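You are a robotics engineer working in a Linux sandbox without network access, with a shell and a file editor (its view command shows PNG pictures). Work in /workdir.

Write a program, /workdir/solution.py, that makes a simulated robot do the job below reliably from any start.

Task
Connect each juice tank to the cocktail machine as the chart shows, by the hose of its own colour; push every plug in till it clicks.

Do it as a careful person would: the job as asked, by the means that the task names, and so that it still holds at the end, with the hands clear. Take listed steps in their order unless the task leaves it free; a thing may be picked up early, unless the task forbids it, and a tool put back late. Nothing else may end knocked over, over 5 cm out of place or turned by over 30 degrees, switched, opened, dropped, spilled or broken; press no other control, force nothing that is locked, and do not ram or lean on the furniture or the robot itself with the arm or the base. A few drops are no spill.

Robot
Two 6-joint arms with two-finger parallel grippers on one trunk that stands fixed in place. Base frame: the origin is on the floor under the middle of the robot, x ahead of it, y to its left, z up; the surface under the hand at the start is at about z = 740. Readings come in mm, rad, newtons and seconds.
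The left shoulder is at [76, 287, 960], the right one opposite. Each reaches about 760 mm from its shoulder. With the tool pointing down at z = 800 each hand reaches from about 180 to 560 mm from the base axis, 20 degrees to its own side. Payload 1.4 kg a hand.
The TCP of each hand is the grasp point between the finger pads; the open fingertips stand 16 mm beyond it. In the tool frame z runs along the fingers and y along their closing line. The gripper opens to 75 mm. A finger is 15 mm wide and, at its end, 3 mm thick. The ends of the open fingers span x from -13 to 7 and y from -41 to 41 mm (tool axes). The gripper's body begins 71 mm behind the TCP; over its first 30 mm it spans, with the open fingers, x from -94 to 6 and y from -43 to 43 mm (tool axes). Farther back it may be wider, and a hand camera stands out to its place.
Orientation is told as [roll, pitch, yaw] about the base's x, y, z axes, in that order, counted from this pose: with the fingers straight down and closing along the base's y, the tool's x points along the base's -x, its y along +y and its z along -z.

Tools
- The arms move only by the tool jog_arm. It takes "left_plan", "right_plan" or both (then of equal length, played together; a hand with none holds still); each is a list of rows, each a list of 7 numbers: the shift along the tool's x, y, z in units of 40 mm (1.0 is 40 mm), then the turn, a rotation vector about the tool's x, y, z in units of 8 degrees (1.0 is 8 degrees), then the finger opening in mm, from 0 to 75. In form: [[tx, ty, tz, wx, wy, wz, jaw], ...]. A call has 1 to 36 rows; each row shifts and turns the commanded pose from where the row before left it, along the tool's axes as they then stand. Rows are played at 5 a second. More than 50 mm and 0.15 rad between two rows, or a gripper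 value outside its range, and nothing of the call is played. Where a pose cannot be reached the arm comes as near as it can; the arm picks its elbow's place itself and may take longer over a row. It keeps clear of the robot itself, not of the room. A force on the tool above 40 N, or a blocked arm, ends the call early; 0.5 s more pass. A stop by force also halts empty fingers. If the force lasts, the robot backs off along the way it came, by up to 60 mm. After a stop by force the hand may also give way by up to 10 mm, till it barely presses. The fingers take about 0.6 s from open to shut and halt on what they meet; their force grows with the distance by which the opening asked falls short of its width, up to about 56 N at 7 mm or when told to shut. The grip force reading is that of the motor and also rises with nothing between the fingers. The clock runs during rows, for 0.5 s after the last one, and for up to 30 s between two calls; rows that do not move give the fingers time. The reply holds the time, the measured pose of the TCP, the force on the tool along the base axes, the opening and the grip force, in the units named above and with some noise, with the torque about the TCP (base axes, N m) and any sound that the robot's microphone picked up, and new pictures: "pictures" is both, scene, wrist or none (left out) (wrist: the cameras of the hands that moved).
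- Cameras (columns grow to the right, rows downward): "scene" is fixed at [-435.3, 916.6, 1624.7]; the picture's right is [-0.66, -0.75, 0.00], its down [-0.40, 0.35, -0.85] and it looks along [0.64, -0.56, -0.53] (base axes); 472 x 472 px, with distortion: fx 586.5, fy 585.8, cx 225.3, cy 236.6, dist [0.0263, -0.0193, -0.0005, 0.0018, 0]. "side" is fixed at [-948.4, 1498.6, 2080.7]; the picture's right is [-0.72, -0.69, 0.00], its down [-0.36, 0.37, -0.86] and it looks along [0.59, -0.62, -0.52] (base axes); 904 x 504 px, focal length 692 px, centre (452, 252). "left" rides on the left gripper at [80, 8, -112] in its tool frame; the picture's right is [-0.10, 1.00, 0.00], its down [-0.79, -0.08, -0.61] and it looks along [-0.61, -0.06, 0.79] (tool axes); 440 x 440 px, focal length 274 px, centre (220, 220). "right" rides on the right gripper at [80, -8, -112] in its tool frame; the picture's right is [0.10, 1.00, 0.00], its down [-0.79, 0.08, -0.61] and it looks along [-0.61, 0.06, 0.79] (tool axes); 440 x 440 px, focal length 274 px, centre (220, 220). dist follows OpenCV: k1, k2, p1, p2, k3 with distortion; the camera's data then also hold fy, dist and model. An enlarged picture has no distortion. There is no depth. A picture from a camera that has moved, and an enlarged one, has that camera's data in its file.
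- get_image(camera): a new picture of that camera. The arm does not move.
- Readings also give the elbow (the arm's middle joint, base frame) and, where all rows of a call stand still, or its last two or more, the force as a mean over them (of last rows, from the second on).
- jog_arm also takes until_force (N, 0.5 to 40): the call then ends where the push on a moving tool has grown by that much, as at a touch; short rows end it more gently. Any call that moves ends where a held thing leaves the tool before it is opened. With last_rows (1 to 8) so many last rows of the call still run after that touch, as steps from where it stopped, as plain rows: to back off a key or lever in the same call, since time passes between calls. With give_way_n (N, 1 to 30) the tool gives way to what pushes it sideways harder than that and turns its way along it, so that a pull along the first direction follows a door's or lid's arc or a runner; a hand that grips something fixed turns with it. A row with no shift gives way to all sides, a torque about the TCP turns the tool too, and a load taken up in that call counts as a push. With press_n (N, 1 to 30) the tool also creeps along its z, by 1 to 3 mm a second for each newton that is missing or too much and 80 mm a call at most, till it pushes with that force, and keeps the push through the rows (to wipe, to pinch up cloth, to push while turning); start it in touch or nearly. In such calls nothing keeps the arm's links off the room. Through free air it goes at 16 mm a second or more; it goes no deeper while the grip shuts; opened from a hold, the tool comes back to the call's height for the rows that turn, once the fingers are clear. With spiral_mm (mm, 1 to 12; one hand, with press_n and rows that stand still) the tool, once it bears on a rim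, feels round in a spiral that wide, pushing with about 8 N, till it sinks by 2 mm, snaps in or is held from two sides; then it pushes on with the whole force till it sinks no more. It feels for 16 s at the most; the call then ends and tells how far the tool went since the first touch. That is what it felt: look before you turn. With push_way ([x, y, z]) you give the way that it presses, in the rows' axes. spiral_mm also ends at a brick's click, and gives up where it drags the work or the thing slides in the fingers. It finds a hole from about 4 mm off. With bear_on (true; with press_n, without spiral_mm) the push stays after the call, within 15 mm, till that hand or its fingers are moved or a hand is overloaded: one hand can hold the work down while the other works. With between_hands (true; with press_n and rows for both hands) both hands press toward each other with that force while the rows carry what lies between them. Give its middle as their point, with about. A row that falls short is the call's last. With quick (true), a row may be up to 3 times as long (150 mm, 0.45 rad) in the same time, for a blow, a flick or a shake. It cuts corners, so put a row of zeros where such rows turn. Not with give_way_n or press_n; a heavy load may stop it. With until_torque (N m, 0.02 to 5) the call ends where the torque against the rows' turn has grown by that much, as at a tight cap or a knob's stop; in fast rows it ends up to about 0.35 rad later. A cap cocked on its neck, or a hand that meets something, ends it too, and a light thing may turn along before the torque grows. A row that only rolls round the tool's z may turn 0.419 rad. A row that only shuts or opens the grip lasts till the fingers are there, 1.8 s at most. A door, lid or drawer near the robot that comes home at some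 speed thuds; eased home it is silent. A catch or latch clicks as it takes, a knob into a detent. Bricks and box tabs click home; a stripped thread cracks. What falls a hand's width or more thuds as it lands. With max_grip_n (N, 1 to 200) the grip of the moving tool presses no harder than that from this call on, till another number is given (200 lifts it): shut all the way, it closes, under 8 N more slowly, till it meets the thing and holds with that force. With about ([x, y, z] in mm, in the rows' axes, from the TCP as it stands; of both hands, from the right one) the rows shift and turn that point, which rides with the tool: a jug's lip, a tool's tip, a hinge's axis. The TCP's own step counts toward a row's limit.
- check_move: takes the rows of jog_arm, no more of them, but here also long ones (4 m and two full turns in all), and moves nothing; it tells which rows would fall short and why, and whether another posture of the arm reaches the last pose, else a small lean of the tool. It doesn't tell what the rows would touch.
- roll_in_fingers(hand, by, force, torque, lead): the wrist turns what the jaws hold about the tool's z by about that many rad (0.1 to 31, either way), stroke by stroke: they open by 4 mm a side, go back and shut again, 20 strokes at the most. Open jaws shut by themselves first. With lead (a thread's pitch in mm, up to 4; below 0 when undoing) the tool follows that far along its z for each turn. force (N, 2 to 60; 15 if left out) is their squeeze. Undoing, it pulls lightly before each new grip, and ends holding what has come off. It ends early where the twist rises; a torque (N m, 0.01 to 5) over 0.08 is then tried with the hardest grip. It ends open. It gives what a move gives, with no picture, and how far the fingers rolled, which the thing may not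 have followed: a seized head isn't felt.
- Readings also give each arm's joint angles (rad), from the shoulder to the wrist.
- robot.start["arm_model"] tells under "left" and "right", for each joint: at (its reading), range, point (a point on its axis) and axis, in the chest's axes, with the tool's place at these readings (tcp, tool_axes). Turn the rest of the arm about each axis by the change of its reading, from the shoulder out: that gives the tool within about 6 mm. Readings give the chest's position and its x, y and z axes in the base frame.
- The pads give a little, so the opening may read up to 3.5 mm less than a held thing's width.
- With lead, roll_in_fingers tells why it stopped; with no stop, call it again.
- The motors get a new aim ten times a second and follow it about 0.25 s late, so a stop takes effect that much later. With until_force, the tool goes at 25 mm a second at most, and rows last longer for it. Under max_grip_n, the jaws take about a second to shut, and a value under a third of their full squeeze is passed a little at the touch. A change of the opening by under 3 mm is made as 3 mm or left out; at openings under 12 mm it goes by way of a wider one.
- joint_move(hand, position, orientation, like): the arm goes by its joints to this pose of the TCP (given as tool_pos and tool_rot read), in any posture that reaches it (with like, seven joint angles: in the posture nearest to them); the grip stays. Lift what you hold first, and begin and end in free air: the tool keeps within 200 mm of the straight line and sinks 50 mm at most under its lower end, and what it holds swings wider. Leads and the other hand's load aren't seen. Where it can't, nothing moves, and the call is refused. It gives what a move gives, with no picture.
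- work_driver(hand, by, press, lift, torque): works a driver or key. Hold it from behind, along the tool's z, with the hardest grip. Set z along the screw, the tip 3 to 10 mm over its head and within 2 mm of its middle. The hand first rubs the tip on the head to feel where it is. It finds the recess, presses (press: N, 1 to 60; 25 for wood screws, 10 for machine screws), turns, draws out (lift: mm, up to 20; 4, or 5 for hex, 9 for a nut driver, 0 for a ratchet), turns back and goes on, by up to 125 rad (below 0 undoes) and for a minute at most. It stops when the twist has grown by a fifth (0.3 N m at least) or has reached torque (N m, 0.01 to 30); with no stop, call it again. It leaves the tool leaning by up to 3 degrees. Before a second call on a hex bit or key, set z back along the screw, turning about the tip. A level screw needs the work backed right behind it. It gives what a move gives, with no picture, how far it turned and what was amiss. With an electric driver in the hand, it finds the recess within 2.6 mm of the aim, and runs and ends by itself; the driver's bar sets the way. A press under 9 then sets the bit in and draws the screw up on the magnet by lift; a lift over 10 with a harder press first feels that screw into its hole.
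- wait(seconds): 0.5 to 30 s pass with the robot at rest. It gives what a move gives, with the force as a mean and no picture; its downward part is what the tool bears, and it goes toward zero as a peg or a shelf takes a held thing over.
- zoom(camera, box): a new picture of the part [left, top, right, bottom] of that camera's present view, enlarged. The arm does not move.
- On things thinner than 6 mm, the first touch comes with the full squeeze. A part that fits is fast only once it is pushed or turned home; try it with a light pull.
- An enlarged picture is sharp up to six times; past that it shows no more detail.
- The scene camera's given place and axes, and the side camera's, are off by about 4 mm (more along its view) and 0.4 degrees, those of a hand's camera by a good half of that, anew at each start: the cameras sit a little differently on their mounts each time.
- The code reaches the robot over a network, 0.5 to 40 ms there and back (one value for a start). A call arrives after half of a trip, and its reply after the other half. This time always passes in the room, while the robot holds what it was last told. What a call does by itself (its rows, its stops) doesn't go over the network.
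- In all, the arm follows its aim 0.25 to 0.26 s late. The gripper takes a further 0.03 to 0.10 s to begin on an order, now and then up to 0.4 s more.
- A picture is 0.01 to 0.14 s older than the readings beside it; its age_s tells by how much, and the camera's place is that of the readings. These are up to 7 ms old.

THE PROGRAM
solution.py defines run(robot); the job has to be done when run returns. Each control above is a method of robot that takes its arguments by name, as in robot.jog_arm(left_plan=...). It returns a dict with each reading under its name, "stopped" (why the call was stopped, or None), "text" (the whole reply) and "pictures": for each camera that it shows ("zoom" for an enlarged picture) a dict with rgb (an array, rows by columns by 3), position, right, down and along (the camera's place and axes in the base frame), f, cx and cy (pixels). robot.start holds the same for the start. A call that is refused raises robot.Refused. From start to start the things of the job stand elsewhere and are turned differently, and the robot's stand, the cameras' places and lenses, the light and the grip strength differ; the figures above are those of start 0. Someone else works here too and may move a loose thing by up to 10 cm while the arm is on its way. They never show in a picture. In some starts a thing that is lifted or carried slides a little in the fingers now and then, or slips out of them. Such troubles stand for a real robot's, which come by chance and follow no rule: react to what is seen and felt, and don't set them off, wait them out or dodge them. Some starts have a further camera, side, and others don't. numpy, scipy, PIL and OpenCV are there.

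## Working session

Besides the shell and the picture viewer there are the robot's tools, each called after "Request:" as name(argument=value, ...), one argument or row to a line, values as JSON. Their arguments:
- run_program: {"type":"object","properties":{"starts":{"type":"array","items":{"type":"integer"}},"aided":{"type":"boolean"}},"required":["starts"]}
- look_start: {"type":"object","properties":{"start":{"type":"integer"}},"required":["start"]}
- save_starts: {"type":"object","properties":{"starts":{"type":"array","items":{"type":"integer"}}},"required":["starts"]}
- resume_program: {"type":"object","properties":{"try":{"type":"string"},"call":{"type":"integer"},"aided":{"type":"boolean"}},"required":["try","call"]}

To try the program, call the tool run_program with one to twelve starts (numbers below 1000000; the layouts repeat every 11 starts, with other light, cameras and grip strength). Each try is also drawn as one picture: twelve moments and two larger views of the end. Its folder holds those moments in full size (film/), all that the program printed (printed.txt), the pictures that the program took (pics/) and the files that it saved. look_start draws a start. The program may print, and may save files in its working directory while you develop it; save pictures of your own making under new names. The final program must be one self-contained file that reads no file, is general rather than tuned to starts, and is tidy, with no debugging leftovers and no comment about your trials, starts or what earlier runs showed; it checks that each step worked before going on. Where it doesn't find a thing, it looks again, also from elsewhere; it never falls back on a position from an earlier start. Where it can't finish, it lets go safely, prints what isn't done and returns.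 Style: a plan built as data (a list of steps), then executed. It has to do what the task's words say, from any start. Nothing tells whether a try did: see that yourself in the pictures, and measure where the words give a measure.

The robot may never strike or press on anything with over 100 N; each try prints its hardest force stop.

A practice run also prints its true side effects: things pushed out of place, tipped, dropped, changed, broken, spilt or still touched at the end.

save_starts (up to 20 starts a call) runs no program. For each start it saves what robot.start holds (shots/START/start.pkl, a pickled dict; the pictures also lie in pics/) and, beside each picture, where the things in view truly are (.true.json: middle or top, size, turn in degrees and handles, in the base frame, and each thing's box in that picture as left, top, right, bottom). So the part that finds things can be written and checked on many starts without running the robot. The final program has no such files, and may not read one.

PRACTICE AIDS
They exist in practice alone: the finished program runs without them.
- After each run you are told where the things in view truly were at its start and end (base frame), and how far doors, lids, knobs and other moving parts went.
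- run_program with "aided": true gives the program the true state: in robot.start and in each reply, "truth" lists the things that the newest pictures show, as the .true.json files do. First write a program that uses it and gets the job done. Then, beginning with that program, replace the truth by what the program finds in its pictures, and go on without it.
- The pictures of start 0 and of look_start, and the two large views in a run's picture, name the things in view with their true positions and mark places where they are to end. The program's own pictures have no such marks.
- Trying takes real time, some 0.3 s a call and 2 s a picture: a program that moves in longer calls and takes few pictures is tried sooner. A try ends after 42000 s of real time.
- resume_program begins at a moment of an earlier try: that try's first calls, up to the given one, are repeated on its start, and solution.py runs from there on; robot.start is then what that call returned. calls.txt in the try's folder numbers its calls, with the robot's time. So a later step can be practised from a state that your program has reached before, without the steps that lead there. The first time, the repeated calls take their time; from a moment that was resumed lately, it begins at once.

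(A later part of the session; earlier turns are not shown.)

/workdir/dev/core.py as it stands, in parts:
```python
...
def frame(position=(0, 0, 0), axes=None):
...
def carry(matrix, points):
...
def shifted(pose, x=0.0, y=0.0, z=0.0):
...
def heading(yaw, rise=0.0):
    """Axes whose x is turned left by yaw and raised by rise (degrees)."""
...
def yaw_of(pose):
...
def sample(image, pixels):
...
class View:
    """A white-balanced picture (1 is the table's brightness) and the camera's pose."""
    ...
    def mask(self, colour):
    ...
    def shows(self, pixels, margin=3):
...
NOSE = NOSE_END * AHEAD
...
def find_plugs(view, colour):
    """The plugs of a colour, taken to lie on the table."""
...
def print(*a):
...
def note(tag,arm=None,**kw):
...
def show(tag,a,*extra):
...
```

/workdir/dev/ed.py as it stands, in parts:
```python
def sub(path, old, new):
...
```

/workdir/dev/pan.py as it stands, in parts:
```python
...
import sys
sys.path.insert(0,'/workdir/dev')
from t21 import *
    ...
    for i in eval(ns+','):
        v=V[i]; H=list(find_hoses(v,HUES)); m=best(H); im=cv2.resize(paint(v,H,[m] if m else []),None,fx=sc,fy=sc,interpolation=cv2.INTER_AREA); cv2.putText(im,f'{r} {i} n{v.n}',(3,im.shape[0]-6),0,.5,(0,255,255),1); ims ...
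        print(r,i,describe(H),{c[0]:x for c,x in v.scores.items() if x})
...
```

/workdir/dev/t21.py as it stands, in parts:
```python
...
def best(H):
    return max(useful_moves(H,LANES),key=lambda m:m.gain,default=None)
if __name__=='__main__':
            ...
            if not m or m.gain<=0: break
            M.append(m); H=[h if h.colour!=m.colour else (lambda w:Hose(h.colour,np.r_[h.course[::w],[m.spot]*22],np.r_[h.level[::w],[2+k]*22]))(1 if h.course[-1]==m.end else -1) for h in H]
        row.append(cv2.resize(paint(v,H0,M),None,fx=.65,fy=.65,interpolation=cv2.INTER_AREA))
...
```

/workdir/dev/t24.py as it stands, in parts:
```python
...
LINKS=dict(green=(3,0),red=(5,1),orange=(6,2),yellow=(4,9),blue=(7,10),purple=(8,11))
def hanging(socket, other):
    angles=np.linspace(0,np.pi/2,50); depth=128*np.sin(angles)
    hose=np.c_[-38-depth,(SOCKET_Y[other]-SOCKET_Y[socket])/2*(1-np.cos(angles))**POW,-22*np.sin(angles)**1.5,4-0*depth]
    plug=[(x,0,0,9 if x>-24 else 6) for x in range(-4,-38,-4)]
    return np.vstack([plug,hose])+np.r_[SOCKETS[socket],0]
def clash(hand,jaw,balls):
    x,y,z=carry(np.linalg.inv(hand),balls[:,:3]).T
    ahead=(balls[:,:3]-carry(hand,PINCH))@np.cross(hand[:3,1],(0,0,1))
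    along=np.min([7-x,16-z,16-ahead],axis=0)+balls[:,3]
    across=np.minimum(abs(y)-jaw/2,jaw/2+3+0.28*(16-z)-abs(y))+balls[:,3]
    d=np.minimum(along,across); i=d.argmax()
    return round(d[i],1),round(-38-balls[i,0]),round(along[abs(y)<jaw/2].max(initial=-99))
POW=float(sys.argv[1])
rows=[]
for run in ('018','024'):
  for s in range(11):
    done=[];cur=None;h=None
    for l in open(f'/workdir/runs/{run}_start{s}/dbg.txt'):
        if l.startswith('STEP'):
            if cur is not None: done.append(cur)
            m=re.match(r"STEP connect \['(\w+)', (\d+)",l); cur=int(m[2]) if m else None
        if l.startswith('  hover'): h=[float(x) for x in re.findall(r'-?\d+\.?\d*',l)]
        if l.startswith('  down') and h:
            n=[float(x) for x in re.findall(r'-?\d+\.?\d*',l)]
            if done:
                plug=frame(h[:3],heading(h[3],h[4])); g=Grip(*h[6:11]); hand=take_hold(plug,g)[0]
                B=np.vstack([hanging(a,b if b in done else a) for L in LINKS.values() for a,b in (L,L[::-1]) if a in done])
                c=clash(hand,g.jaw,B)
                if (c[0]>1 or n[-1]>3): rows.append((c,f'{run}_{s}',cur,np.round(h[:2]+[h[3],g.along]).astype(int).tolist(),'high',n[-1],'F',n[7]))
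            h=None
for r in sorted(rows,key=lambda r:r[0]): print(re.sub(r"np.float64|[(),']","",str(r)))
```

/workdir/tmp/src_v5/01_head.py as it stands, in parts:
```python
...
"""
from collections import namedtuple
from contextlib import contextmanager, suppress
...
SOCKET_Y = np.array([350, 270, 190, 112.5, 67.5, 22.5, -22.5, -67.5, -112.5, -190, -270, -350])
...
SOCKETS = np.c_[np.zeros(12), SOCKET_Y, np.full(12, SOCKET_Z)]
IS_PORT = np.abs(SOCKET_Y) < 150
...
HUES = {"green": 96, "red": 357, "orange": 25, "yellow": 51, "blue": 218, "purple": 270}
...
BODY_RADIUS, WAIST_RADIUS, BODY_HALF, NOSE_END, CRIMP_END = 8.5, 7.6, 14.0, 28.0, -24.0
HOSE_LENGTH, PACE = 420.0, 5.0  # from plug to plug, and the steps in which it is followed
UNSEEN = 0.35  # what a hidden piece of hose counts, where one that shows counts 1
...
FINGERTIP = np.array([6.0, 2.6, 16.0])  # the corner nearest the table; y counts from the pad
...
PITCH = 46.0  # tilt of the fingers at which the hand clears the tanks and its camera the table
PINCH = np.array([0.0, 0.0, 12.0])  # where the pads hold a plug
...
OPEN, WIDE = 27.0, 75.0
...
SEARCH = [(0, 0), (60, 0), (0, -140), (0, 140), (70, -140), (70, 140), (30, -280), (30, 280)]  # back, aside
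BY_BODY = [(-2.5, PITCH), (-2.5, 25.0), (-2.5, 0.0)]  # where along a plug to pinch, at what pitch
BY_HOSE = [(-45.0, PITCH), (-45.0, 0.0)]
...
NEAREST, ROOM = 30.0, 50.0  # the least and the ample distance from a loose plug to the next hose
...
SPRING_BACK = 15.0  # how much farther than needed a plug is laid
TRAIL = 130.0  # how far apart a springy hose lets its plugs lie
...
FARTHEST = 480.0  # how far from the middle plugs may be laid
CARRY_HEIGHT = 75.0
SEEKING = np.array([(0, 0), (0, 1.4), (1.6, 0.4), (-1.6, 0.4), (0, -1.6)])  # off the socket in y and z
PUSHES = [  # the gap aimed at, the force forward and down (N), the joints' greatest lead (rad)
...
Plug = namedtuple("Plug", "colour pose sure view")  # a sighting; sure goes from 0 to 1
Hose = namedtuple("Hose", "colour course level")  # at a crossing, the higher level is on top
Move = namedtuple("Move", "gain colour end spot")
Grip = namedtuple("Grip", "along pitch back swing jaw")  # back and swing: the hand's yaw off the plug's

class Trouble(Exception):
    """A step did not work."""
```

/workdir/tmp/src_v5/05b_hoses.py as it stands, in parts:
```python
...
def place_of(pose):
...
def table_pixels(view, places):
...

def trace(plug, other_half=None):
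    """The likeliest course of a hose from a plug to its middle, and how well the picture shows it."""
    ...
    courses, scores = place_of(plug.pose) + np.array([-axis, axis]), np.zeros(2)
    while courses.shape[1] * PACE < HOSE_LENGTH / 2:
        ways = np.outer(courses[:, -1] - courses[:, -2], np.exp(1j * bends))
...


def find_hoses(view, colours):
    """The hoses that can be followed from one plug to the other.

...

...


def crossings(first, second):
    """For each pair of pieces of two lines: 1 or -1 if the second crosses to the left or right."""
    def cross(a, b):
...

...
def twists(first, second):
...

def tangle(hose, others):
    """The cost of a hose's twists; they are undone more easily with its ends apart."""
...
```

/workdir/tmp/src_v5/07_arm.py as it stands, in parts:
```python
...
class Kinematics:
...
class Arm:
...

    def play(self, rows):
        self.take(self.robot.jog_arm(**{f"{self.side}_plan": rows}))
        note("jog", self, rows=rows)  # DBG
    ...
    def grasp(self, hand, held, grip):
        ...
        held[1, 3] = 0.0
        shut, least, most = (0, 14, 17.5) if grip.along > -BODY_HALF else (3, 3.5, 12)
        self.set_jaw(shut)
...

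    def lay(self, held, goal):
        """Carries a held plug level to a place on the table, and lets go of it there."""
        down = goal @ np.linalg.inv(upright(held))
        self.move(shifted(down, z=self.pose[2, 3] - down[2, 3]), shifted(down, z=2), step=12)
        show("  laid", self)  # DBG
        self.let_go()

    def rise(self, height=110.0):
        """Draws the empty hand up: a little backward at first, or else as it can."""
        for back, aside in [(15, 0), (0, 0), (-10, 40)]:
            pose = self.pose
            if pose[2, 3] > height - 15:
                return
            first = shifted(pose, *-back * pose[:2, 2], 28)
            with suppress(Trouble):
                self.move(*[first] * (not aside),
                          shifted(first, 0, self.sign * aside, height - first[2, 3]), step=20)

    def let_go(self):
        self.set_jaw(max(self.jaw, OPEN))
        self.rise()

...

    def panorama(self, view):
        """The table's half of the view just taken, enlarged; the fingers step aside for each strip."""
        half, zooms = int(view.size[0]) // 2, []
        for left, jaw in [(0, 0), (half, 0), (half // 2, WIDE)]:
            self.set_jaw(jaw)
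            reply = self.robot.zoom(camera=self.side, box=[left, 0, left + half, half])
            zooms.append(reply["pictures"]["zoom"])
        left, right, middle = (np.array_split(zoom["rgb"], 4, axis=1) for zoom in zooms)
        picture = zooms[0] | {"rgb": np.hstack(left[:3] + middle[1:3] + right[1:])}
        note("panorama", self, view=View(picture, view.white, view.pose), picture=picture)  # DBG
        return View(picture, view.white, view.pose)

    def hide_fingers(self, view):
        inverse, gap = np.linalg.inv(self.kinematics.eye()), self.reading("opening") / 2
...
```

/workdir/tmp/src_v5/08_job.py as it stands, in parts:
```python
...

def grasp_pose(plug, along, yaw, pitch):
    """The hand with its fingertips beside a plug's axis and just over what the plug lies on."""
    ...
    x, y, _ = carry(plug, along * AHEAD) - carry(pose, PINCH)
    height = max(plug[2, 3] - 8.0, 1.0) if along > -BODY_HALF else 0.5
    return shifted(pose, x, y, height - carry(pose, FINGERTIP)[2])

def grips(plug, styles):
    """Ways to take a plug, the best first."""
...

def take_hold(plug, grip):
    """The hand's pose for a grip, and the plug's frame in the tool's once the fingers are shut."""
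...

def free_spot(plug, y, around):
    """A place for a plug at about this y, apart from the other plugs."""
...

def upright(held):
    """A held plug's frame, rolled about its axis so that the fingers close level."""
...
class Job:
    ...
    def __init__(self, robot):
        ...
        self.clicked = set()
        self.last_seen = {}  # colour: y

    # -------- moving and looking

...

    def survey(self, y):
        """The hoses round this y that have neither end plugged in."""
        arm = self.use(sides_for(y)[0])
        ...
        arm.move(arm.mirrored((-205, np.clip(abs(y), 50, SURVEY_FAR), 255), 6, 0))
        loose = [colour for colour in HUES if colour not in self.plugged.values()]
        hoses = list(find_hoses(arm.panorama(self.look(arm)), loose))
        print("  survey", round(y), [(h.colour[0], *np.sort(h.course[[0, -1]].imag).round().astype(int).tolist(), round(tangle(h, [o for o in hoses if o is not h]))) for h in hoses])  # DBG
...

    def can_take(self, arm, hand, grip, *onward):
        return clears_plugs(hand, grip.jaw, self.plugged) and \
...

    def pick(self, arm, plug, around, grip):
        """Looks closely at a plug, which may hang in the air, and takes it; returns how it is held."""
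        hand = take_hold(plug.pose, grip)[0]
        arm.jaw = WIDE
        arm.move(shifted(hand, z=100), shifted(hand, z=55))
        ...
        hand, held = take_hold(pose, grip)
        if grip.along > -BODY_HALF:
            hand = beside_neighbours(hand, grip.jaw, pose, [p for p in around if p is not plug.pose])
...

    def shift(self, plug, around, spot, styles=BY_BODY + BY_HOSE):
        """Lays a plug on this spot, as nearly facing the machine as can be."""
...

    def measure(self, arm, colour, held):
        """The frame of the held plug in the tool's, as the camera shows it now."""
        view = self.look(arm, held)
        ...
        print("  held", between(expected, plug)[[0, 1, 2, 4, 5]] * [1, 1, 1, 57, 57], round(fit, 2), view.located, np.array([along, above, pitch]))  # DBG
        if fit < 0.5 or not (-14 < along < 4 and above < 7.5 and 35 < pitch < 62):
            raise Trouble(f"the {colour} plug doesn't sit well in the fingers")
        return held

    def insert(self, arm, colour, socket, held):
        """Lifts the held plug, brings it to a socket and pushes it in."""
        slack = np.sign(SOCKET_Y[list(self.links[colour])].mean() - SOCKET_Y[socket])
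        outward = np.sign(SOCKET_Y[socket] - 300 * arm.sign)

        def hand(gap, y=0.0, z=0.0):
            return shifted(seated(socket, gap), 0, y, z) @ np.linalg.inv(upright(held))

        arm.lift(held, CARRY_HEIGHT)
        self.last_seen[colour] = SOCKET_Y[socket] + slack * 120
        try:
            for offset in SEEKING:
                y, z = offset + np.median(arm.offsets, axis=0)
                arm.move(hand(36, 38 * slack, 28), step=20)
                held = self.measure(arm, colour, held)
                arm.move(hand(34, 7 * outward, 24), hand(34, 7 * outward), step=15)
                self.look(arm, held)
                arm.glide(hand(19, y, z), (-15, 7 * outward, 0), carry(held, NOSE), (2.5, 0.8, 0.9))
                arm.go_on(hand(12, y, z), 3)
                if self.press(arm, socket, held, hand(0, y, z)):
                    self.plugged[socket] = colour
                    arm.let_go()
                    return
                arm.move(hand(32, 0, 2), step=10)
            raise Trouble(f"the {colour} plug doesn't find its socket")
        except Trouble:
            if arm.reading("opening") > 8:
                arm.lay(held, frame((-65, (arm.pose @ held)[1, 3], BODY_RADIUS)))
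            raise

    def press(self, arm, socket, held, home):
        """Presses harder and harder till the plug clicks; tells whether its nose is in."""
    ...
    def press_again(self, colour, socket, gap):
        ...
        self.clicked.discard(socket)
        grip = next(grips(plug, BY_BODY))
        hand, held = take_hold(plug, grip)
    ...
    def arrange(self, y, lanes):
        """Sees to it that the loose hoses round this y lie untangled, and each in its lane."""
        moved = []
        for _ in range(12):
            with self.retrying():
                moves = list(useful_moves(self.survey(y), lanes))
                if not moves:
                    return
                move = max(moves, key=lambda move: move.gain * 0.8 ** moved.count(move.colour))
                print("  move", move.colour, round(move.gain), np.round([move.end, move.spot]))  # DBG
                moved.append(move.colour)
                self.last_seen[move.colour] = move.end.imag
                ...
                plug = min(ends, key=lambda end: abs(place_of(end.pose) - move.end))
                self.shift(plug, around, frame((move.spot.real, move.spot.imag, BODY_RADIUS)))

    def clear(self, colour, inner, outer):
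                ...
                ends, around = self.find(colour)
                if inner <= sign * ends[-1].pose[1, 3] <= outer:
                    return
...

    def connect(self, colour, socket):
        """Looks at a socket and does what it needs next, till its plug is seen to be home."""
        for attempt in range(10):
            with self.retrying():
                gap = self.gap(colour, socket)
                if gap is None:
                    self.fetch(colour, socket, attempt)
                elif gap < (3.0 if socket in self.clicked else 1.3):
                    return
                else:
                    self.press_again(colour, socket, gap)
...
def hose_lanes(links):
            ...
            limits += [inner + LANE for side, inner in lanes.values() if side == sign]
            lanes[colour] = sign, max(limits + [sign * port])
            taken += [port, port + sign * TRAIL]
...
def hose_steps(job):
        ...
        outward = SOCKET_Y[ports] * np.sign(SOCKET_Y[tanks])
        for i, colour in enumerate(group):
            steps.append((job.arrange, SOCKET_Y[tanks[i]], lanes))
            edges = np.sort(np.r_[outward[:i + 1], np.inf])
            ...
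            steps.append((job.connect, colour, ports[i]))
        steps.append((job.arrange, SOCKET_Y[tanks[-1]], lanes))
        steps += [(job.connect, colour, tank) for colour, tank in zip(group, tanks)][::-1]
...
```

```bash
cd /workdir && python3 - <<'E'
import sys
sys.path.insert(0,'/workdir/dev')
from ed import sub
def cut(path,a,b,new):
    s=open(path).read(); i=s.index(a); j=s.index(b,i); open(path,'w').write(s[:i]+new+s[j:])
# ---- head
cut('src/01_head.py','BY_BODY =','SURE =','''BY_BODY, BY_CRIMP = -2.5, -27.0  # where along a plug it is pinched
''')
sub('src/01_head.py','CARRY_HEIGHT = 75.0\n','''DRAGGED, OVER_TABLE, OVER_LOOSE, OVER_PLUGGED = 12.0, 28.0, 55.0, 75.0  # how high plugs are carried
LIGHT_GRIP, FULL_GRIP = 6, 200  # N
AWKWARD = 14.0  # a grip that costs more than this only serves to lay the plug better
''')
sub('src/01_head.py','Hose = namedtuple("Hose", "colour course level")','Hose = namedtuple("Hose", "colour lane course level")')
sub('src/01_head.py','from collections import namedtuple','from collections import Counter, namedtuple')
cut('src/01_head.py','Grip = namedtuple','\n\n\nclass','''Lane = namedtuple("Lane", "sign inner")  # a side of the table, from this far off the middle on
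Grip = namedtuple("Grip", "along pitch back swing jaw astride cost", defaults=(0, 0, OPEN, False, 0))''')
# ---- arm
cut('src/07_arm.py','    def panorama','    def hide_fingers','''    def panorama(self, view):
        """The table's part of the view just taken, enlarged; the fingers step aside for each strip."""
        zooms, strips = [], []
        for left, columns, jaw in [(0, slice(300), 0), (99, slice(120, 320), WIDE), (198, slice(140, None), 0)]:
            self.set_jaw(jaw)
            zooms.append(self.robot.zoom(camera=self.side, box=[left, 0, left + 242, 242])["pictures"]["zoom"])
            strips.append(zooms[-1]["rgb"][:, columns])
        picture = zooms[0] | {"rgb": np.hstack(strips)}
        note("panorama", self, view=View(picture, view.white, view.pose), picture=picture)  # DBG
        return View(picture, view.white, view.pose)

''')
sub('src/07_arm.py','''    def play(self, rows):
        self.take(self.robot.jog_arm(**{f"{self.side}_plan": rows}))''','''    def play(self, rows, **options):
        self.take(self.robot.jog_arm(**{f"{self.side}_plan": rows}, **options))''')
sub('src/07_arm.py','(0, 14, 17.5) if grip.along > -BODY_HALF else (3, 3.5, 12)','(0, 14, 17.5) if grip.along == BY_BODY else (5, 6, 17.5)')
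sub('src/07_arm.py','''    def lay(self, held, goal):
        """Carries a held plug level to a place on the table, and lets go of it there."""
        down = goal @ np.linalg.inv(upright(held))
        self.move(shifted(down, z=self.pose[2, 3] - down[2, 3]), shifted(down, z=2), step=12)
        show("  laid", self)  # DBG
        self.let_go()
''','''    def lay(self, held, goal):
        """Carries a held plug to a place on the table."""
        down = goal @ np.linalg.inv(upright(held))
        self.move(shifted(down, z=self.pose[2, 3] - down[2, 3]), shifted(down, z=2), step=12)
        show("  laid", self)  # DBG

    def settle(self, held, spot):
        """Lets the table turn a lightly held plug to how it should sit; returns how it is held then."""
        self.lay(held, spot)
        hand, held = take_hold(spot, Grip(BY_BODY, PITCH + 1))
        self.play(self.still(3), max_grip_n=LIGHT_GRIP)
        show("  light", self)  # DBG
        try:
            self.move(shifted(hand, z=-6), step=12)
            show("  turned", self)  # DBG
        finally:
            self.play(self.still(5), max_grip_n=FULL_GRIP)
        show("  firm", self)  # DBG
        self.lift(held, OVER_TABLE)
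        return held
''')
# ---- hoses
cut('src/05b_hoses.py','def trace(','    while courses','''def trace(view, colour, courses, other_half=None):
    """The likeliest way in which one of these beginnings goes on for half a hose, and how well it shows."""
    own = view.mask(colour).astype(np.float32)
    if other_half is not None:
        cv2.polylines(own, [table_pixels(view, other_half[:-4]).astype(np.int32)], False, 0.0, 14)
    layer = np.maximum(cv2.GaussianBlur(own, (0, 0), 2.7), np.float32(UNSEEN) * view.coloured)
    bends, scores = np.radians([0, 5, -5, 12, -12, 24, -24]), np.zeros(len(courses))
''')
cut('src/05b_hoses.py','def find_hoses','def crossings','''def follow(plug, last=None):
    """How well a hose shows from one plug to the last, which may be hidden, and its course."""
    def beginnings(pose):
        return place_of(pose) + np.outer((1, -1), np.arange(5) * PACE) * complex(*pose[:2, 0])

    first, one = trace(plug.view, plug.colour, beginnings(plug.pose))
    second, other = trace(plug.view, plug.colour, beginnings(last.pose) if last else first[None, -2:], first)
    return (one + other) * (min(one, other) > 0.5), np.r_[first, second[::-1] if last else second[2:]]


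def find_hoses(view, lanes):
    """The hoses that can be followed. Where one passes under something, its colour and level drop."""
    for colour, lane in lanes.items():
        plugs = sorted(find_plugs(view, colour), key=lambda plug: -plug.sure)[:2]
        score, course = max(starmap(follow, permutations(plugs)), key=itemgetter(0)) if plugs else (0, None)
        view.scores = getattr(view, "scores", {}) | {colour: (len(plugs), round(float(score), 2))}  # DBG
        if score:
            pixels = table_pixels(view, np.linspace(course[:-1], course[1:], 9, axis=1))
            strength = sample(view.layer(colour), pixels)
            usual = median_filter(strength.max(1), 9).clip(0.5 * np.median(strength) + 0.01)
            level = minimum_filter(strength.min(1), 3) / usual
            yield Hose(colour, lane, course, np.where(view.shows(pixels).all(1), level, UNSEEN))


''')
s=open('src/05b_hoses.py').read()
s=s[:s.index('def tangle')]+'''def swaps(first, second):
    """How often the plugs of two hoses have to pass each other till the hoses lie side by side."""
    gaps = (first.course[[0, -1], None] - second.course[[0, -1]]).imag
    return max(twists(first, second), (gaps * (np.prod(first.lane) - np.prod(second.lane)) < 0).sum())


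def tangle(hose, others):
    """The cost of a hose's being tangled; that is undone more easily with its ends apart."""
    count = twists(hose, hose) + sum(swaps(hose, other) for other in others)
    return count and 200 * count + 0.5 * max(0, 110 - abs((hose.course[0] - hose.course[-1]).imag))


def trespass(course, lane, margin=0.0):
    """The cost of a hose's ends lying nearer to the middle than where its lane begins."""
    ends, flanks = np.sort(lane.sign * course[np.array([[0, -1], [20, -21]])].imag)
    lacks = lane.inner + margin + np.array([0, ROOM]) - np.minimum(ends, flanks + 45)
    return (lacks[0] > 0) * (25 + 0.5 * lacks)[lacks > 0].sum()


def tidying_moves(hose, others):
    """The ways to lift a hose's last plug over everything to a free spot, with what they gain."""
    course, end = hose.course, hose.course[-1]
    before = tangle(hose, others) + trespass(course, hose.lane, SPRING_BACK)
    burden = sum((crossings(course, other.course) * (hose.level[:, None] < other.level))[-14:].any()
                 for other in others)
    lines = [course[:40]] + [other.course[::way] for other in others for way in (1, -1)]
    taken = np.concatenate([np.r_[5 * line[0] - 4 * line[1], line] for line in lines])
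    for x, y in product(range(-50, -111, -20), end.imag + np.arange(-172, 173, 8)):
        spot = complex(x, y)
        room = np.abs(spot + np.arange(-30, 21, 10)[:, None] - taken).min()
        if room > 17 and abs(y) < FARTHEST:
            led = hose._replace(course=np.r_[course, spot], level=np.r_[hose.level, 2])
            dragged = course + (spot - end) * np.linspace(-1.5, 1.5, len(course)).clip(0, 1)
            span = abs(y - course[0].imag)
            effort = 0.06 * abs(spot - end) + 0.1 * abs(x + 65) + max(30 - room, 0) + \\
                0.6 * max(ROOM - span, 0, (span - TRAIL) / 2)
            gain = before - tangle(led, others) - trespass(dragged, hose.lane, SPRING_BACK) - effort
            yield Move(gain / (1 + 2 * burden), hose.colour, end, spot)


def useful_moves(hoses):
    """The moves that help hoses which are tangled or out of their lanes."""
    for hose, way in product(hoses, (1, -1)):
        others = [other for other in hoses if other is not hose]
        if tangle(hose, others) + trespass(hose.course, hose.lane):
            turned = hose._replace(course=hose.course[::way], level=hose.level[::way])
            yield from (move for move in tidying_moves(turned, others) if move.gain > 0)


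'''
open('src/05b_hoses.py','w').write(s)
# ---- job
J='src/08_job.py'
sub(J,'if along > -BODY_HALF else 0.5','if along == BY_BODY else 1.0')
cut(J,'def grips(','def take_hold','')
cut(J,'def free_spot','def upright','''def hanging(socket, other):
    """Balls (x, y, z, radius) along a seated plug and along its hose, which bends toward the other socket."""
    sine, cosine = np.sin(np.linspace((0, np.pi / 2), (np.pi / 2, np.pi), 50)).T
    hose = np.c_[-38 - 128 * sine, (SOCKET_Y[other] - SOCKET_Y[socket]) / 2 * (1 - cosine) ** 1.2,
                 -22 * sine ** 1.5, np.full(50, 4)]
    plug = [(x, 0, 0, 9 if x > -24 else 6) for x in range(-4, -38, -4)]
    return np.vstack([plug, hose]) + np.r_[SOCKETS[socket], 0]


def clash(hand, jaw, balls):
    """How hard the open fingers meet hanging hoses on their way down, and whether they get astride one."""
    x, y, z = carry(np.linalg.inv(hand), balls[:, :3]).T
    ahead = (balls[:, :3] - carry(hand, PINCH)) @ np.cross(hand[:3, 1], (0, 0, 1))
    off_pad, off_tip = np.abs(y) - jaw / 2, FINGERTIP[2] - z
    along = np.min([7 - x, off_tip, 16 - ahead], axis=0) + balls[:, 3]
    across = np.minimum(off_pad, 3 + 0.28 * off_tip - off_pad) + balls[:, 3]
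    stiffness = (40 / np.maximum(-38 - balls[:, 0], 18)) ** 2
    return (np.minimum(along, across) * stiffness).max(initial=0), ((along > 8) & (off_pad < 0)).any()


def grips(plug, balls, tried):
    """The ways to take a plug, the best first.

    The hand may face the plug's hose (back), and be swung off its axis till the fingers turn it.
    """
    own, found = yaw_of(plug), []
    for along, pitch, wider in product((BY_BODY, BY_CRIMP), (PITCH, 32, 18, 0), (0, 15, 30)):
        for back in [0] + [np.copysign(180, own)] * (pitch == 0):
            for swing in dict.fromkeys(-np.clip(own - back, -most, most) for most in (0, 15, 30)):
                grip = Grip(along, pitch, back, swing, OPEN + 0.6 * abs(swing) + wider)
                pressure, astride = clash(take_hold(plug, grip)[0], grip.jaw, balls)
                cost = pressure + 2 * (pitch < PITCH) + 0.1 * (PITCH - pitch) + 0.3 * (abs(swing) + wider) + \\
                    AWKWARD * (astride + bool(back) + (along == BY_CRIMP) * 1) + 6 * tried[along, pitch]
                found.append(grip._replace(astride=astride, cost=cost))
    return sorted(found, key=lambda grip: grip.cost)


def free_spot(plug, y, around, balls, tethers):
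    """A place for a plug near this y, apart from other plugs and hanging hoses, where its hose lets it lie."""
    taken = axis_points([other for other in around if other is not plug], -60)
    wish = np.array([np.clip(plug[0, 3], -95, -55), y])

    def cost(spot):
        def room(points, ample):
            return np.linalg.norm(axis_points([spot])[:, None, :2] - points[:, :2], axis=2).min(initial=ample)

        strain = (np.abs(np.abs(spot[1, 3] - tethers) - 0.85 * TRAIL) - 0.35 * TRAIL).clip(0).sum()
        return strain + 0.2 * np.linalg.norm(spot[:2, 3] - wish) - room(taken, 30) - room(balls, 42)

    return min((frame((x, y + more, BODY_RADIUS)) for x in range(-55, -110, -10) for more in range(-150, 151, 5)),
               key=cost)


''')
sub(J,'''        self.last_seen = {}  # colour: y
''','''        self.last_seen = {}  # colour: y
        self.tried = Counter()  # the grips that were used since one last served its purpose
''')
sub(J,'''    def survey(self, y):''','''    def survey(self, y, lanes):''')
sub(J,'''        loose = [colour for colour in HUES if colour not in self.plugged.values()]
        hoses = list(find_hoses(arm.panorama(self.look(arm)), loose))''','''        hoses = list(find_hoses(arm.panorama(self.look(arm)), lanes))''')
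sub(J,'"""The hoses round this y that have neither end plugged in."""','"""Of the hoses with these lanes, those that lie round this y."""')
cut(J,'    def can_take','    def pick','''    def hanging_hoses(self):
        ends = [link[::way] for link in self.links.values() for way in (1, -1)]
        return np.vstack([np.zeros((0, 4))] + [hanging(socket, other if other in self.plugged else socket)
                                               for socket, other in ends if socket in self.plugged])

    def spot_for(self, plug, y, around):
        tethers = SOCKET_Y[[socket for socket, colour in self.plugged.items() if colour == plug.colour]]
        return free_spot(plug.pose, y, around, self.hanging_hoses(), tethers)

    def choose(self, plug, options, goals):
        """An arm, one of the grips and one of the goals to which it can bring a plug; or None."""
        for side in sides_for(plug.pose[1, 3] + goals[0][1, 3]):
            arm = self.use(side)
            for goal, grip in product(goals, options):
                hand, held = take_hold(plug.pose, grip)
                down = goal @ np.linalg.inv(upright(held))
                if arm.reaches(shifted(hand, z=100), shifted(hand, x=-8, z=45), hand, shifted(down, z=40), down):
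                    return arm, grip, goal
        return None

''')
sub(J,'''        hand = take_hold(plug.pose, grip)[0]
        arm.jaw = WIDE''','''        self.tried[grip.along, grip.pitch] += 1
        hand = take_hold(plug.pose, grip)[0]
        arm.jaw = WIDE''')
sub(J,'if grip.along > -BODY_HALF:','if grip.along == BY_BODY:')
cut(J,'    def shift(','    def measure','''    def shift(self, plug, around, spot, height=OVER_TABLE):
        """Lays a plug on this spot, as nearly facing the machine as can be."""
        yaw = yaw_of(plug.pose)
        print("  shift", plug.colour, plug.pose[:2, 3].round(), round(yaw), "to", spot[:2, 3].round())  # DBG
        goals = [spot @ frame(axes=heading(yaw - np.clip(yaw, -most, most))) for most in (180, 90, 45)]
        choice = self.choose(plug, grips(plug.pose, self.hanging_hoses(), self.tried), goals)
        if not choice:
            raise Trouble(f"the {plug.colour} plug lies out of reach")
        arm, grip, goal = choice
        held = self.pick(arm, plug, around, grip)
        arm.lift(held, DRAGGED if grip.astride else max(height, self.height_for(plug.pose, spot)))
        arm.lay(held, goal)
        arm.let_go()

    def height_for(self, start, goal):
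        """How high a plug has to be carried between two places."""
        low, high = sorted((start[1, 3], goal[1, 3]))
        return OVER_PLUGGED if any(low - 20 < SOCKET_Y[socket] < high + 20 for socket in self.plugged) else OVER_TABLE

    def fetch(self, colour, socket):
        """Puts a loose plug into a socket, or first lays it better if that can't be done."""
        ends, around = self.find(colour)
        plug = ends[0 if IS_PORT[socket] else -1]
        options = [grip for grip in grips(plug.pose, self.hanging_hoses(), self.tried) if grip.cost < AWKWARD]
        choice = self.choose(plug, options, [doorstep(socket)])
        if not choice:
            return self.shift(plug, around, self.spot_for(plug, plug.pose[1, 3], around))
        arm, grip, _ = choice
        held, height = self.pick(arm, plug, around, grip), self.height_for(plug.pose, seated(socket))
        try:
            arm.lift(held, height)
            self.insert(arm, colour, socket, held if grip.pitch == PITCH else arm.settle(held, doorstep(socket)))
        except Trouble:
            if arm.reading("opening") > 8:
                held = take_hold(plug.pose, Grip(BY_BODY, PITCH))[1]
                arm.lift(held, height)
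                arm.lay(held, self.spot_for(plug, plug.pose[1, 3], around) if len(ends) == 1 else doorstep(socket))
            raise

''')
sub(J,'''def grasp_pose(''','''def doorstep(socket):
    """The frame of a plug that lies on the table before this socket."""
    return frame((-100, SOCKET_Y[socket], BODY_RADIUS))


def grasp_pose(''')
sub(J,'''    def measure(self, arm, colour, held):
        """The frame of the held plug in the tool's, as the camera shows it now."""''','''    def measure(self, arm, colour, held):
        """The frame of the held plug in the tool's, as the camera shows it, and whether it sits well."""''')
sub(J,'''        if fit < 0.5 or not (-14 < along < 4 and above < 7.5 and 35 < pitch < 62):
            raise Trouble(f"the {colour} plug doesn't sit well in the fingers")
        return held
''','''        if fit < 0.3 or not -14 < along < 5:
            raise Trouble(f"the {colour} plug has slid in the fingers")
        return held, fit > 0.55 and above < 5 and 38 < pitch < 56
''')
cut(J,'    def insert(','    def press(','''    def insert(self, arm, colour, socket, held):
        """Brings the held plug to a socket and pushes it in."""
        slack = np.sign(SOCKET_Y[list(self.links[colour])].mean() - SOCKET_Y[socket])
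        outward = np.sign(SOCKET_Y[socket] - 300 * arm.sign)

        def hand(gap, y=0.0, z=0.0):
            return shifted(seated(socket, gap), 0, y, z) @ np.linalg.inv(upright(held))

        self.last_seen[colour] = SOCKET_Y[socket] + slack * 120
        offsets, settled = list(SEEKING + np.median(arm.offsets, axis=0)), 0
        while offsets and settled < 3:
            arm.move(hand(36, 38 * slack, 28), step=20)
            held, sits_well = self.measure(arm, colour, held)
            if not sits_well:
                held, settled = arm.settle(held, doorstep(socket)), settled + 1
                continue
            y, z = offsets.pop(0)
            arm.move(hand(34, 7 * outward, 24), hand(34, 7 * outward), step=15)
            self.look(arm, held)
            arm.glide(hand(19, y, z), (-15, 7 * outward, 0), carry(held, NOSE), (2.5, 0.8, 0.9))
            arm.go_on(hand(12, y, z), 3)
            if self.press(arm, socket, held, hand(0, y, z)):
                self.plugged[socket] = colour
                return arm.let_go()
            arm.move(hand(32, 0, 2), step=10)
        raise Trouble(f"the {colour} plug doesn't find its socket")

''')
sub(J,'grip = next(grips(plug, BY_BODY))','grip = Grip(BY_BODY, PITCH)')
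sub(J,'''        moved = []
        for _ in range(12):
            with self.retrying():
                moves = list(useful_moves(self.survey(y), lanes))''','''        loose, moved = {colour: lane for colour, lane in lanes.items() if colour not in self.plugged.values()}, []
        for _ in range(14 if any(lane.sign * y >= 0 for lane in loose.values()) else 0):
            with self.retrying():
                moves = list(useful_moves(self.survey(y, loose)))''')
sub(J,'''frame((move.spot.real, move.spot.imag, BODY_RADIUS)))
''','''frame((move.spot.real, move.spot.imag, BODY_RADIUS)), OVER_LOOSE)
                self.tried.clear()
''')
cut(J,'''                if inner <= sign * ends[-1]''','    def connect(self','''                plug, y = ends[-1], sign * ends[-1].pose[1, 3]
                if inner <= y <= outer:
                    return
                goal = sign * np.clip(y, inner + SPRING_BACK, outer - SPRING_BACK)
                self.shift(plug, around, self.spot_for(plug, goal, around))
                self.tried.clear()

''')
sub(J,'''        for attempt in range(10):
            with self.retrying():
                gap = self.gap(colour, socket)
                if gap is None:
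                    self.fetch(colour, socket, attempt)
                elif gap < (3.0 if socket in self.clicked else 1.3):
                    return
''','''        for _ in range(12):
            with self.retrying():
                gap = self.gap(colour, socket)
                if gap is None:
                    self.fetch(colour, socket)
                elif gap < (3.0 if socket in self.clicked else 1.3):
                    return self.tried.clear()
''')
sub(J,'lanes[colour] = sign, max(limits + [sign * port])','lanes[colour] = Lane(sign, max(limits + [sign * port]))')
cut(J,'''        for i, colour in enumerate(group):
            steps.append((job.arrange''','''        steps.append((job.arrange, SOCKET_Y[tanks[-1]]''','''        slots = [(outward[outward < y + TRAIL - NEAREST].max() + NEAREST,
                  outward[outward >= y + TRAIL - NEAREST].min(initial=y + TRAIL + 2 * NEAREST) - NEAREST)
                 for y in outward]
        for i, colour in enumerate(group):
            steps += [(job.clear, group[before], *slots[before]) for before in reversed(range(i))]
            steps += [(job.arrange, SOCKET_Y[tanks[i]], lanes), (job.connect, colour, ports[i])]
''')
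E
./build.sh; python3 dev/t23.py; sed -i 's/^LANES=dict(\(.*\))$/LANES={k:Lane(*v) for k,v in dict(\1).items()}/; s/useful_moves(H,LANES)/useful_moves(H)/; s/find_hoses(v,HUES)/find_hoses(v,LANES)/; s/Hose(h.colour,/Hose(h.colour,h.lane,/' dev/t21.py dev/pan.py; python3 dev/pan.py 3 0.62 024_1:4,5,6,7,8 024_5:6,7,8 024_4:0 | cut -c1-200
cat > dev/t25.py <<'E'
import sys,time
sys.path.insert(0,'/workdir/dev')
from core import *
class J: links=dict(green=(3,0),red=(5,1),orange=(6,2),yellow=(4,9),blue=(7,10),purple=(8,11))
for done,teth,ps in [([6,5,3,0],5,[(-74,154,39),(-47,150,28),(-41,137,25),(-30,115,15)]),([6,5,3,0,1],6,[(-55,76,22),(-28,91,18),(-56,102,29),(-58,114,35)]),([6,5,3,0,1,2,4],4,[(-72,-64,-35),(-80,-41,-29)]),([6,5,3,0,1,2,4,9,7,8,11],7,[(-73,-197,-35),(-27,-184,-24)])]:
    J.plugged=done; B=Job.hanging_hoses(J)
    for x,y,yaw in ps:
        p=frame((x,y,8.5),heading(yaw)); G=[g for g in grips(p,B,Counter()) if clears_machine(take_hold(p,g)[0])]
        print((x,y,yaw),[tuple(np.round(g).astype(int).tolist()) for g in G[:3]],free_spot(p,y,[],B,SOCKET_Y[[teth]])[:2,3])
E
python3 dev/t25.py | cut -c1-200
```

```text
{'orange': (1, -22), 'red': (1, 137), 'green': (1, 237), 'yellow': (-1, 52), 'blue': (-1, 220), 'purple': (-1, 320)}
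arr -280.0; arr 280.0; arr 0; arr 190.0; con orange 6; clear orange 52.5 82.5; arr 270.0; con red 5; clear red 142.5 182.5; clear orange 52.5 82.5; arr 350.0; con green 3; arr 350.0; con green 0; con red 1; con orange 2; arr -190.0; con yellow 4; arr -190.0; con yellow 9; arr -270.0; con blue 7; clear blue 142.5 227.5; arr -350.0; con purple 8; arr -350.0; con purple 11; con blue 10
024_1 4  {'g': (2, 1.37), 'r': (2, 1.62), 'o': (2, 1.52), 'y': (2, 1.53), 'b': (0, 0.0), 'p': (0, 0.0)}
024_1 5 ro=2(.00,.02)(.88,.00) {'g': (2, 1.34), 'r': (2, 1.53), 'o': (2, 1.39), 'y': (1, 1.68), 'b': (0, 0.0), 'p': (0, 0.0)}
024_1 6 oy=1(.00,.99)(.99,.03)(.00,.96) yy=1(.97,.03) {'g': (2, 1.32), 'r': (2, 1.62), 'o': (2, 1.46), 'y': (2, 1.55), 'b': (0, 0.0), 'p': (0, 0.0)}
024_1 7 oy=1(.01,.95)(.00,.94)(.00,.00) {'g': (2, 1.34), 'r': (2, 1.61), 'o': (2, 1.39), 'y': (1, 1.57), 'b': (0, 0.0), 'p': (0, 0.0)}
024_1 8  {'g': (0, 0.0), 'r': (2, 0.0), 'o': (1, 1.63), 'y': (0, 0.0), 'b': (2, 1.61), 'p': (2, 0.0)}
024_5 6 ro=2(.00,.90)(.92,.00) {'g': (2, 1.52), 'r': (2, 1.54), 'o': (2, 1.6), 'y': (1, 0.0), 'b': (0, 0.0), 'p': (0, 0.0)}
024_5 7 ro=1(.00,.81) {'g': (2, 1.52), 'r': (2, 1.57), 'o': (2, 1.62), 'y': (2, 0.0), 'b': (0, 0.0), 'p': (0, 0.0)}
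024_5 8  {'g': (2, 1.52), 'r': (2, 1.5), 'o': (2, 1.64), 'y': (2, 0.0), 'b': (0, 0.0), 'p': (0, 0.0)}
024_4 0 bp=2(.95,.00)(.00,.90) {'g': (0, 0.0), 'r': (0, 0.0), 'o': (1, 0.0), 'y': (2, 1.58), 'b': (2, 1.58), 'p': (2, 1.42)}
(-74, 154, 39) [(-2, 46, 0, 0, 27, 0, 7), (-2, 32, 0, 0, 27, 0, 8), (-2, 46, 0, -15, 36, 0, 11)] [-65. 164.]
(-47, 150, 28) [(-2, 46, 0, -28, 44, 0, 17), (-2, 46, 0, -15, 36, 0, 18), (-2, 0, 180, 0, 27, 0, 21)] [-55. 160.]
(-41, 137, 25) [(-2, 46, 0, -25, 72, 1, 30), (-2, 32, 0, -25, 72, 1, 34), (-2, 46, 0, -25, 57, 1, 35)] [-55. 162.]
(-30, 115, 15) [(-2, 46, 0, -15, 36, 1, 18), (-2, 46, 0, 0, 42, 1, 18), (-2, 32, 0, 0, 42, 1, 22)] [-55. 160.]
(-55, 76, 22) [(-2, 46, 0, 0, 27, 0, 0), (-2, 32, 0, 0, 27, 0, 3), (-2, 46, 0, -15, 36, 0, 4)] [-55.  71.]
(-28, 91, 18) [(-27, 46, 0, 0, 27, 0, 14), (-27, 32, 0, 0, 27, 0, 21), (-27, 46, 0, -15, 36, 0, 27)] [-55.  71.]
(-56, 102, 29) [(-27, 46, 0, 0, 27, 0, 17), (-27, 32, 0, 0, 27, 0, 21), (-2, 46, 0, -29, 44, 1, 24)] [-55.  72.]
(-58, 114, 35) [(-2, 46, 0, -15, 36, 1, 22), (-2, 46, 0, -30, 45, 1, 23), (-2, 32, 0, -15, 36, 1, 23)] [-55.  69.]
(-72, -64, -35) [(-2, 46, 0, 0, 27, 0, 3), (-2, 32, 0, 0, 27, 0, 3), (-2, 18, 0, 0, 27, 0, 5)] [-75. -64.]
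(-80, -41, -29) [(-2, 46, 0, 0, 27, 0, 9), (-2, 32, 0, 0, 27, 0, 13), (-2, 18, 0, 0, 27, 0, 16)] [-75. -66.]
(-73, -197, -35) [(-2, 46, 0, 15, 36, 1, 18), (-2, 32, 0, 15, 36, 1, 22), (-2, 46, 0, 15, 51, 1, 23)] [ -95. -227.]
(-27, -184, -24) [(-2, 46, 0, 15, 36, 1, 18), (-2, 46, 0, 24, 41, 1, 21), (-2, 46, 0, 15, 51, 1, 23)] [ -55. -224.]
```

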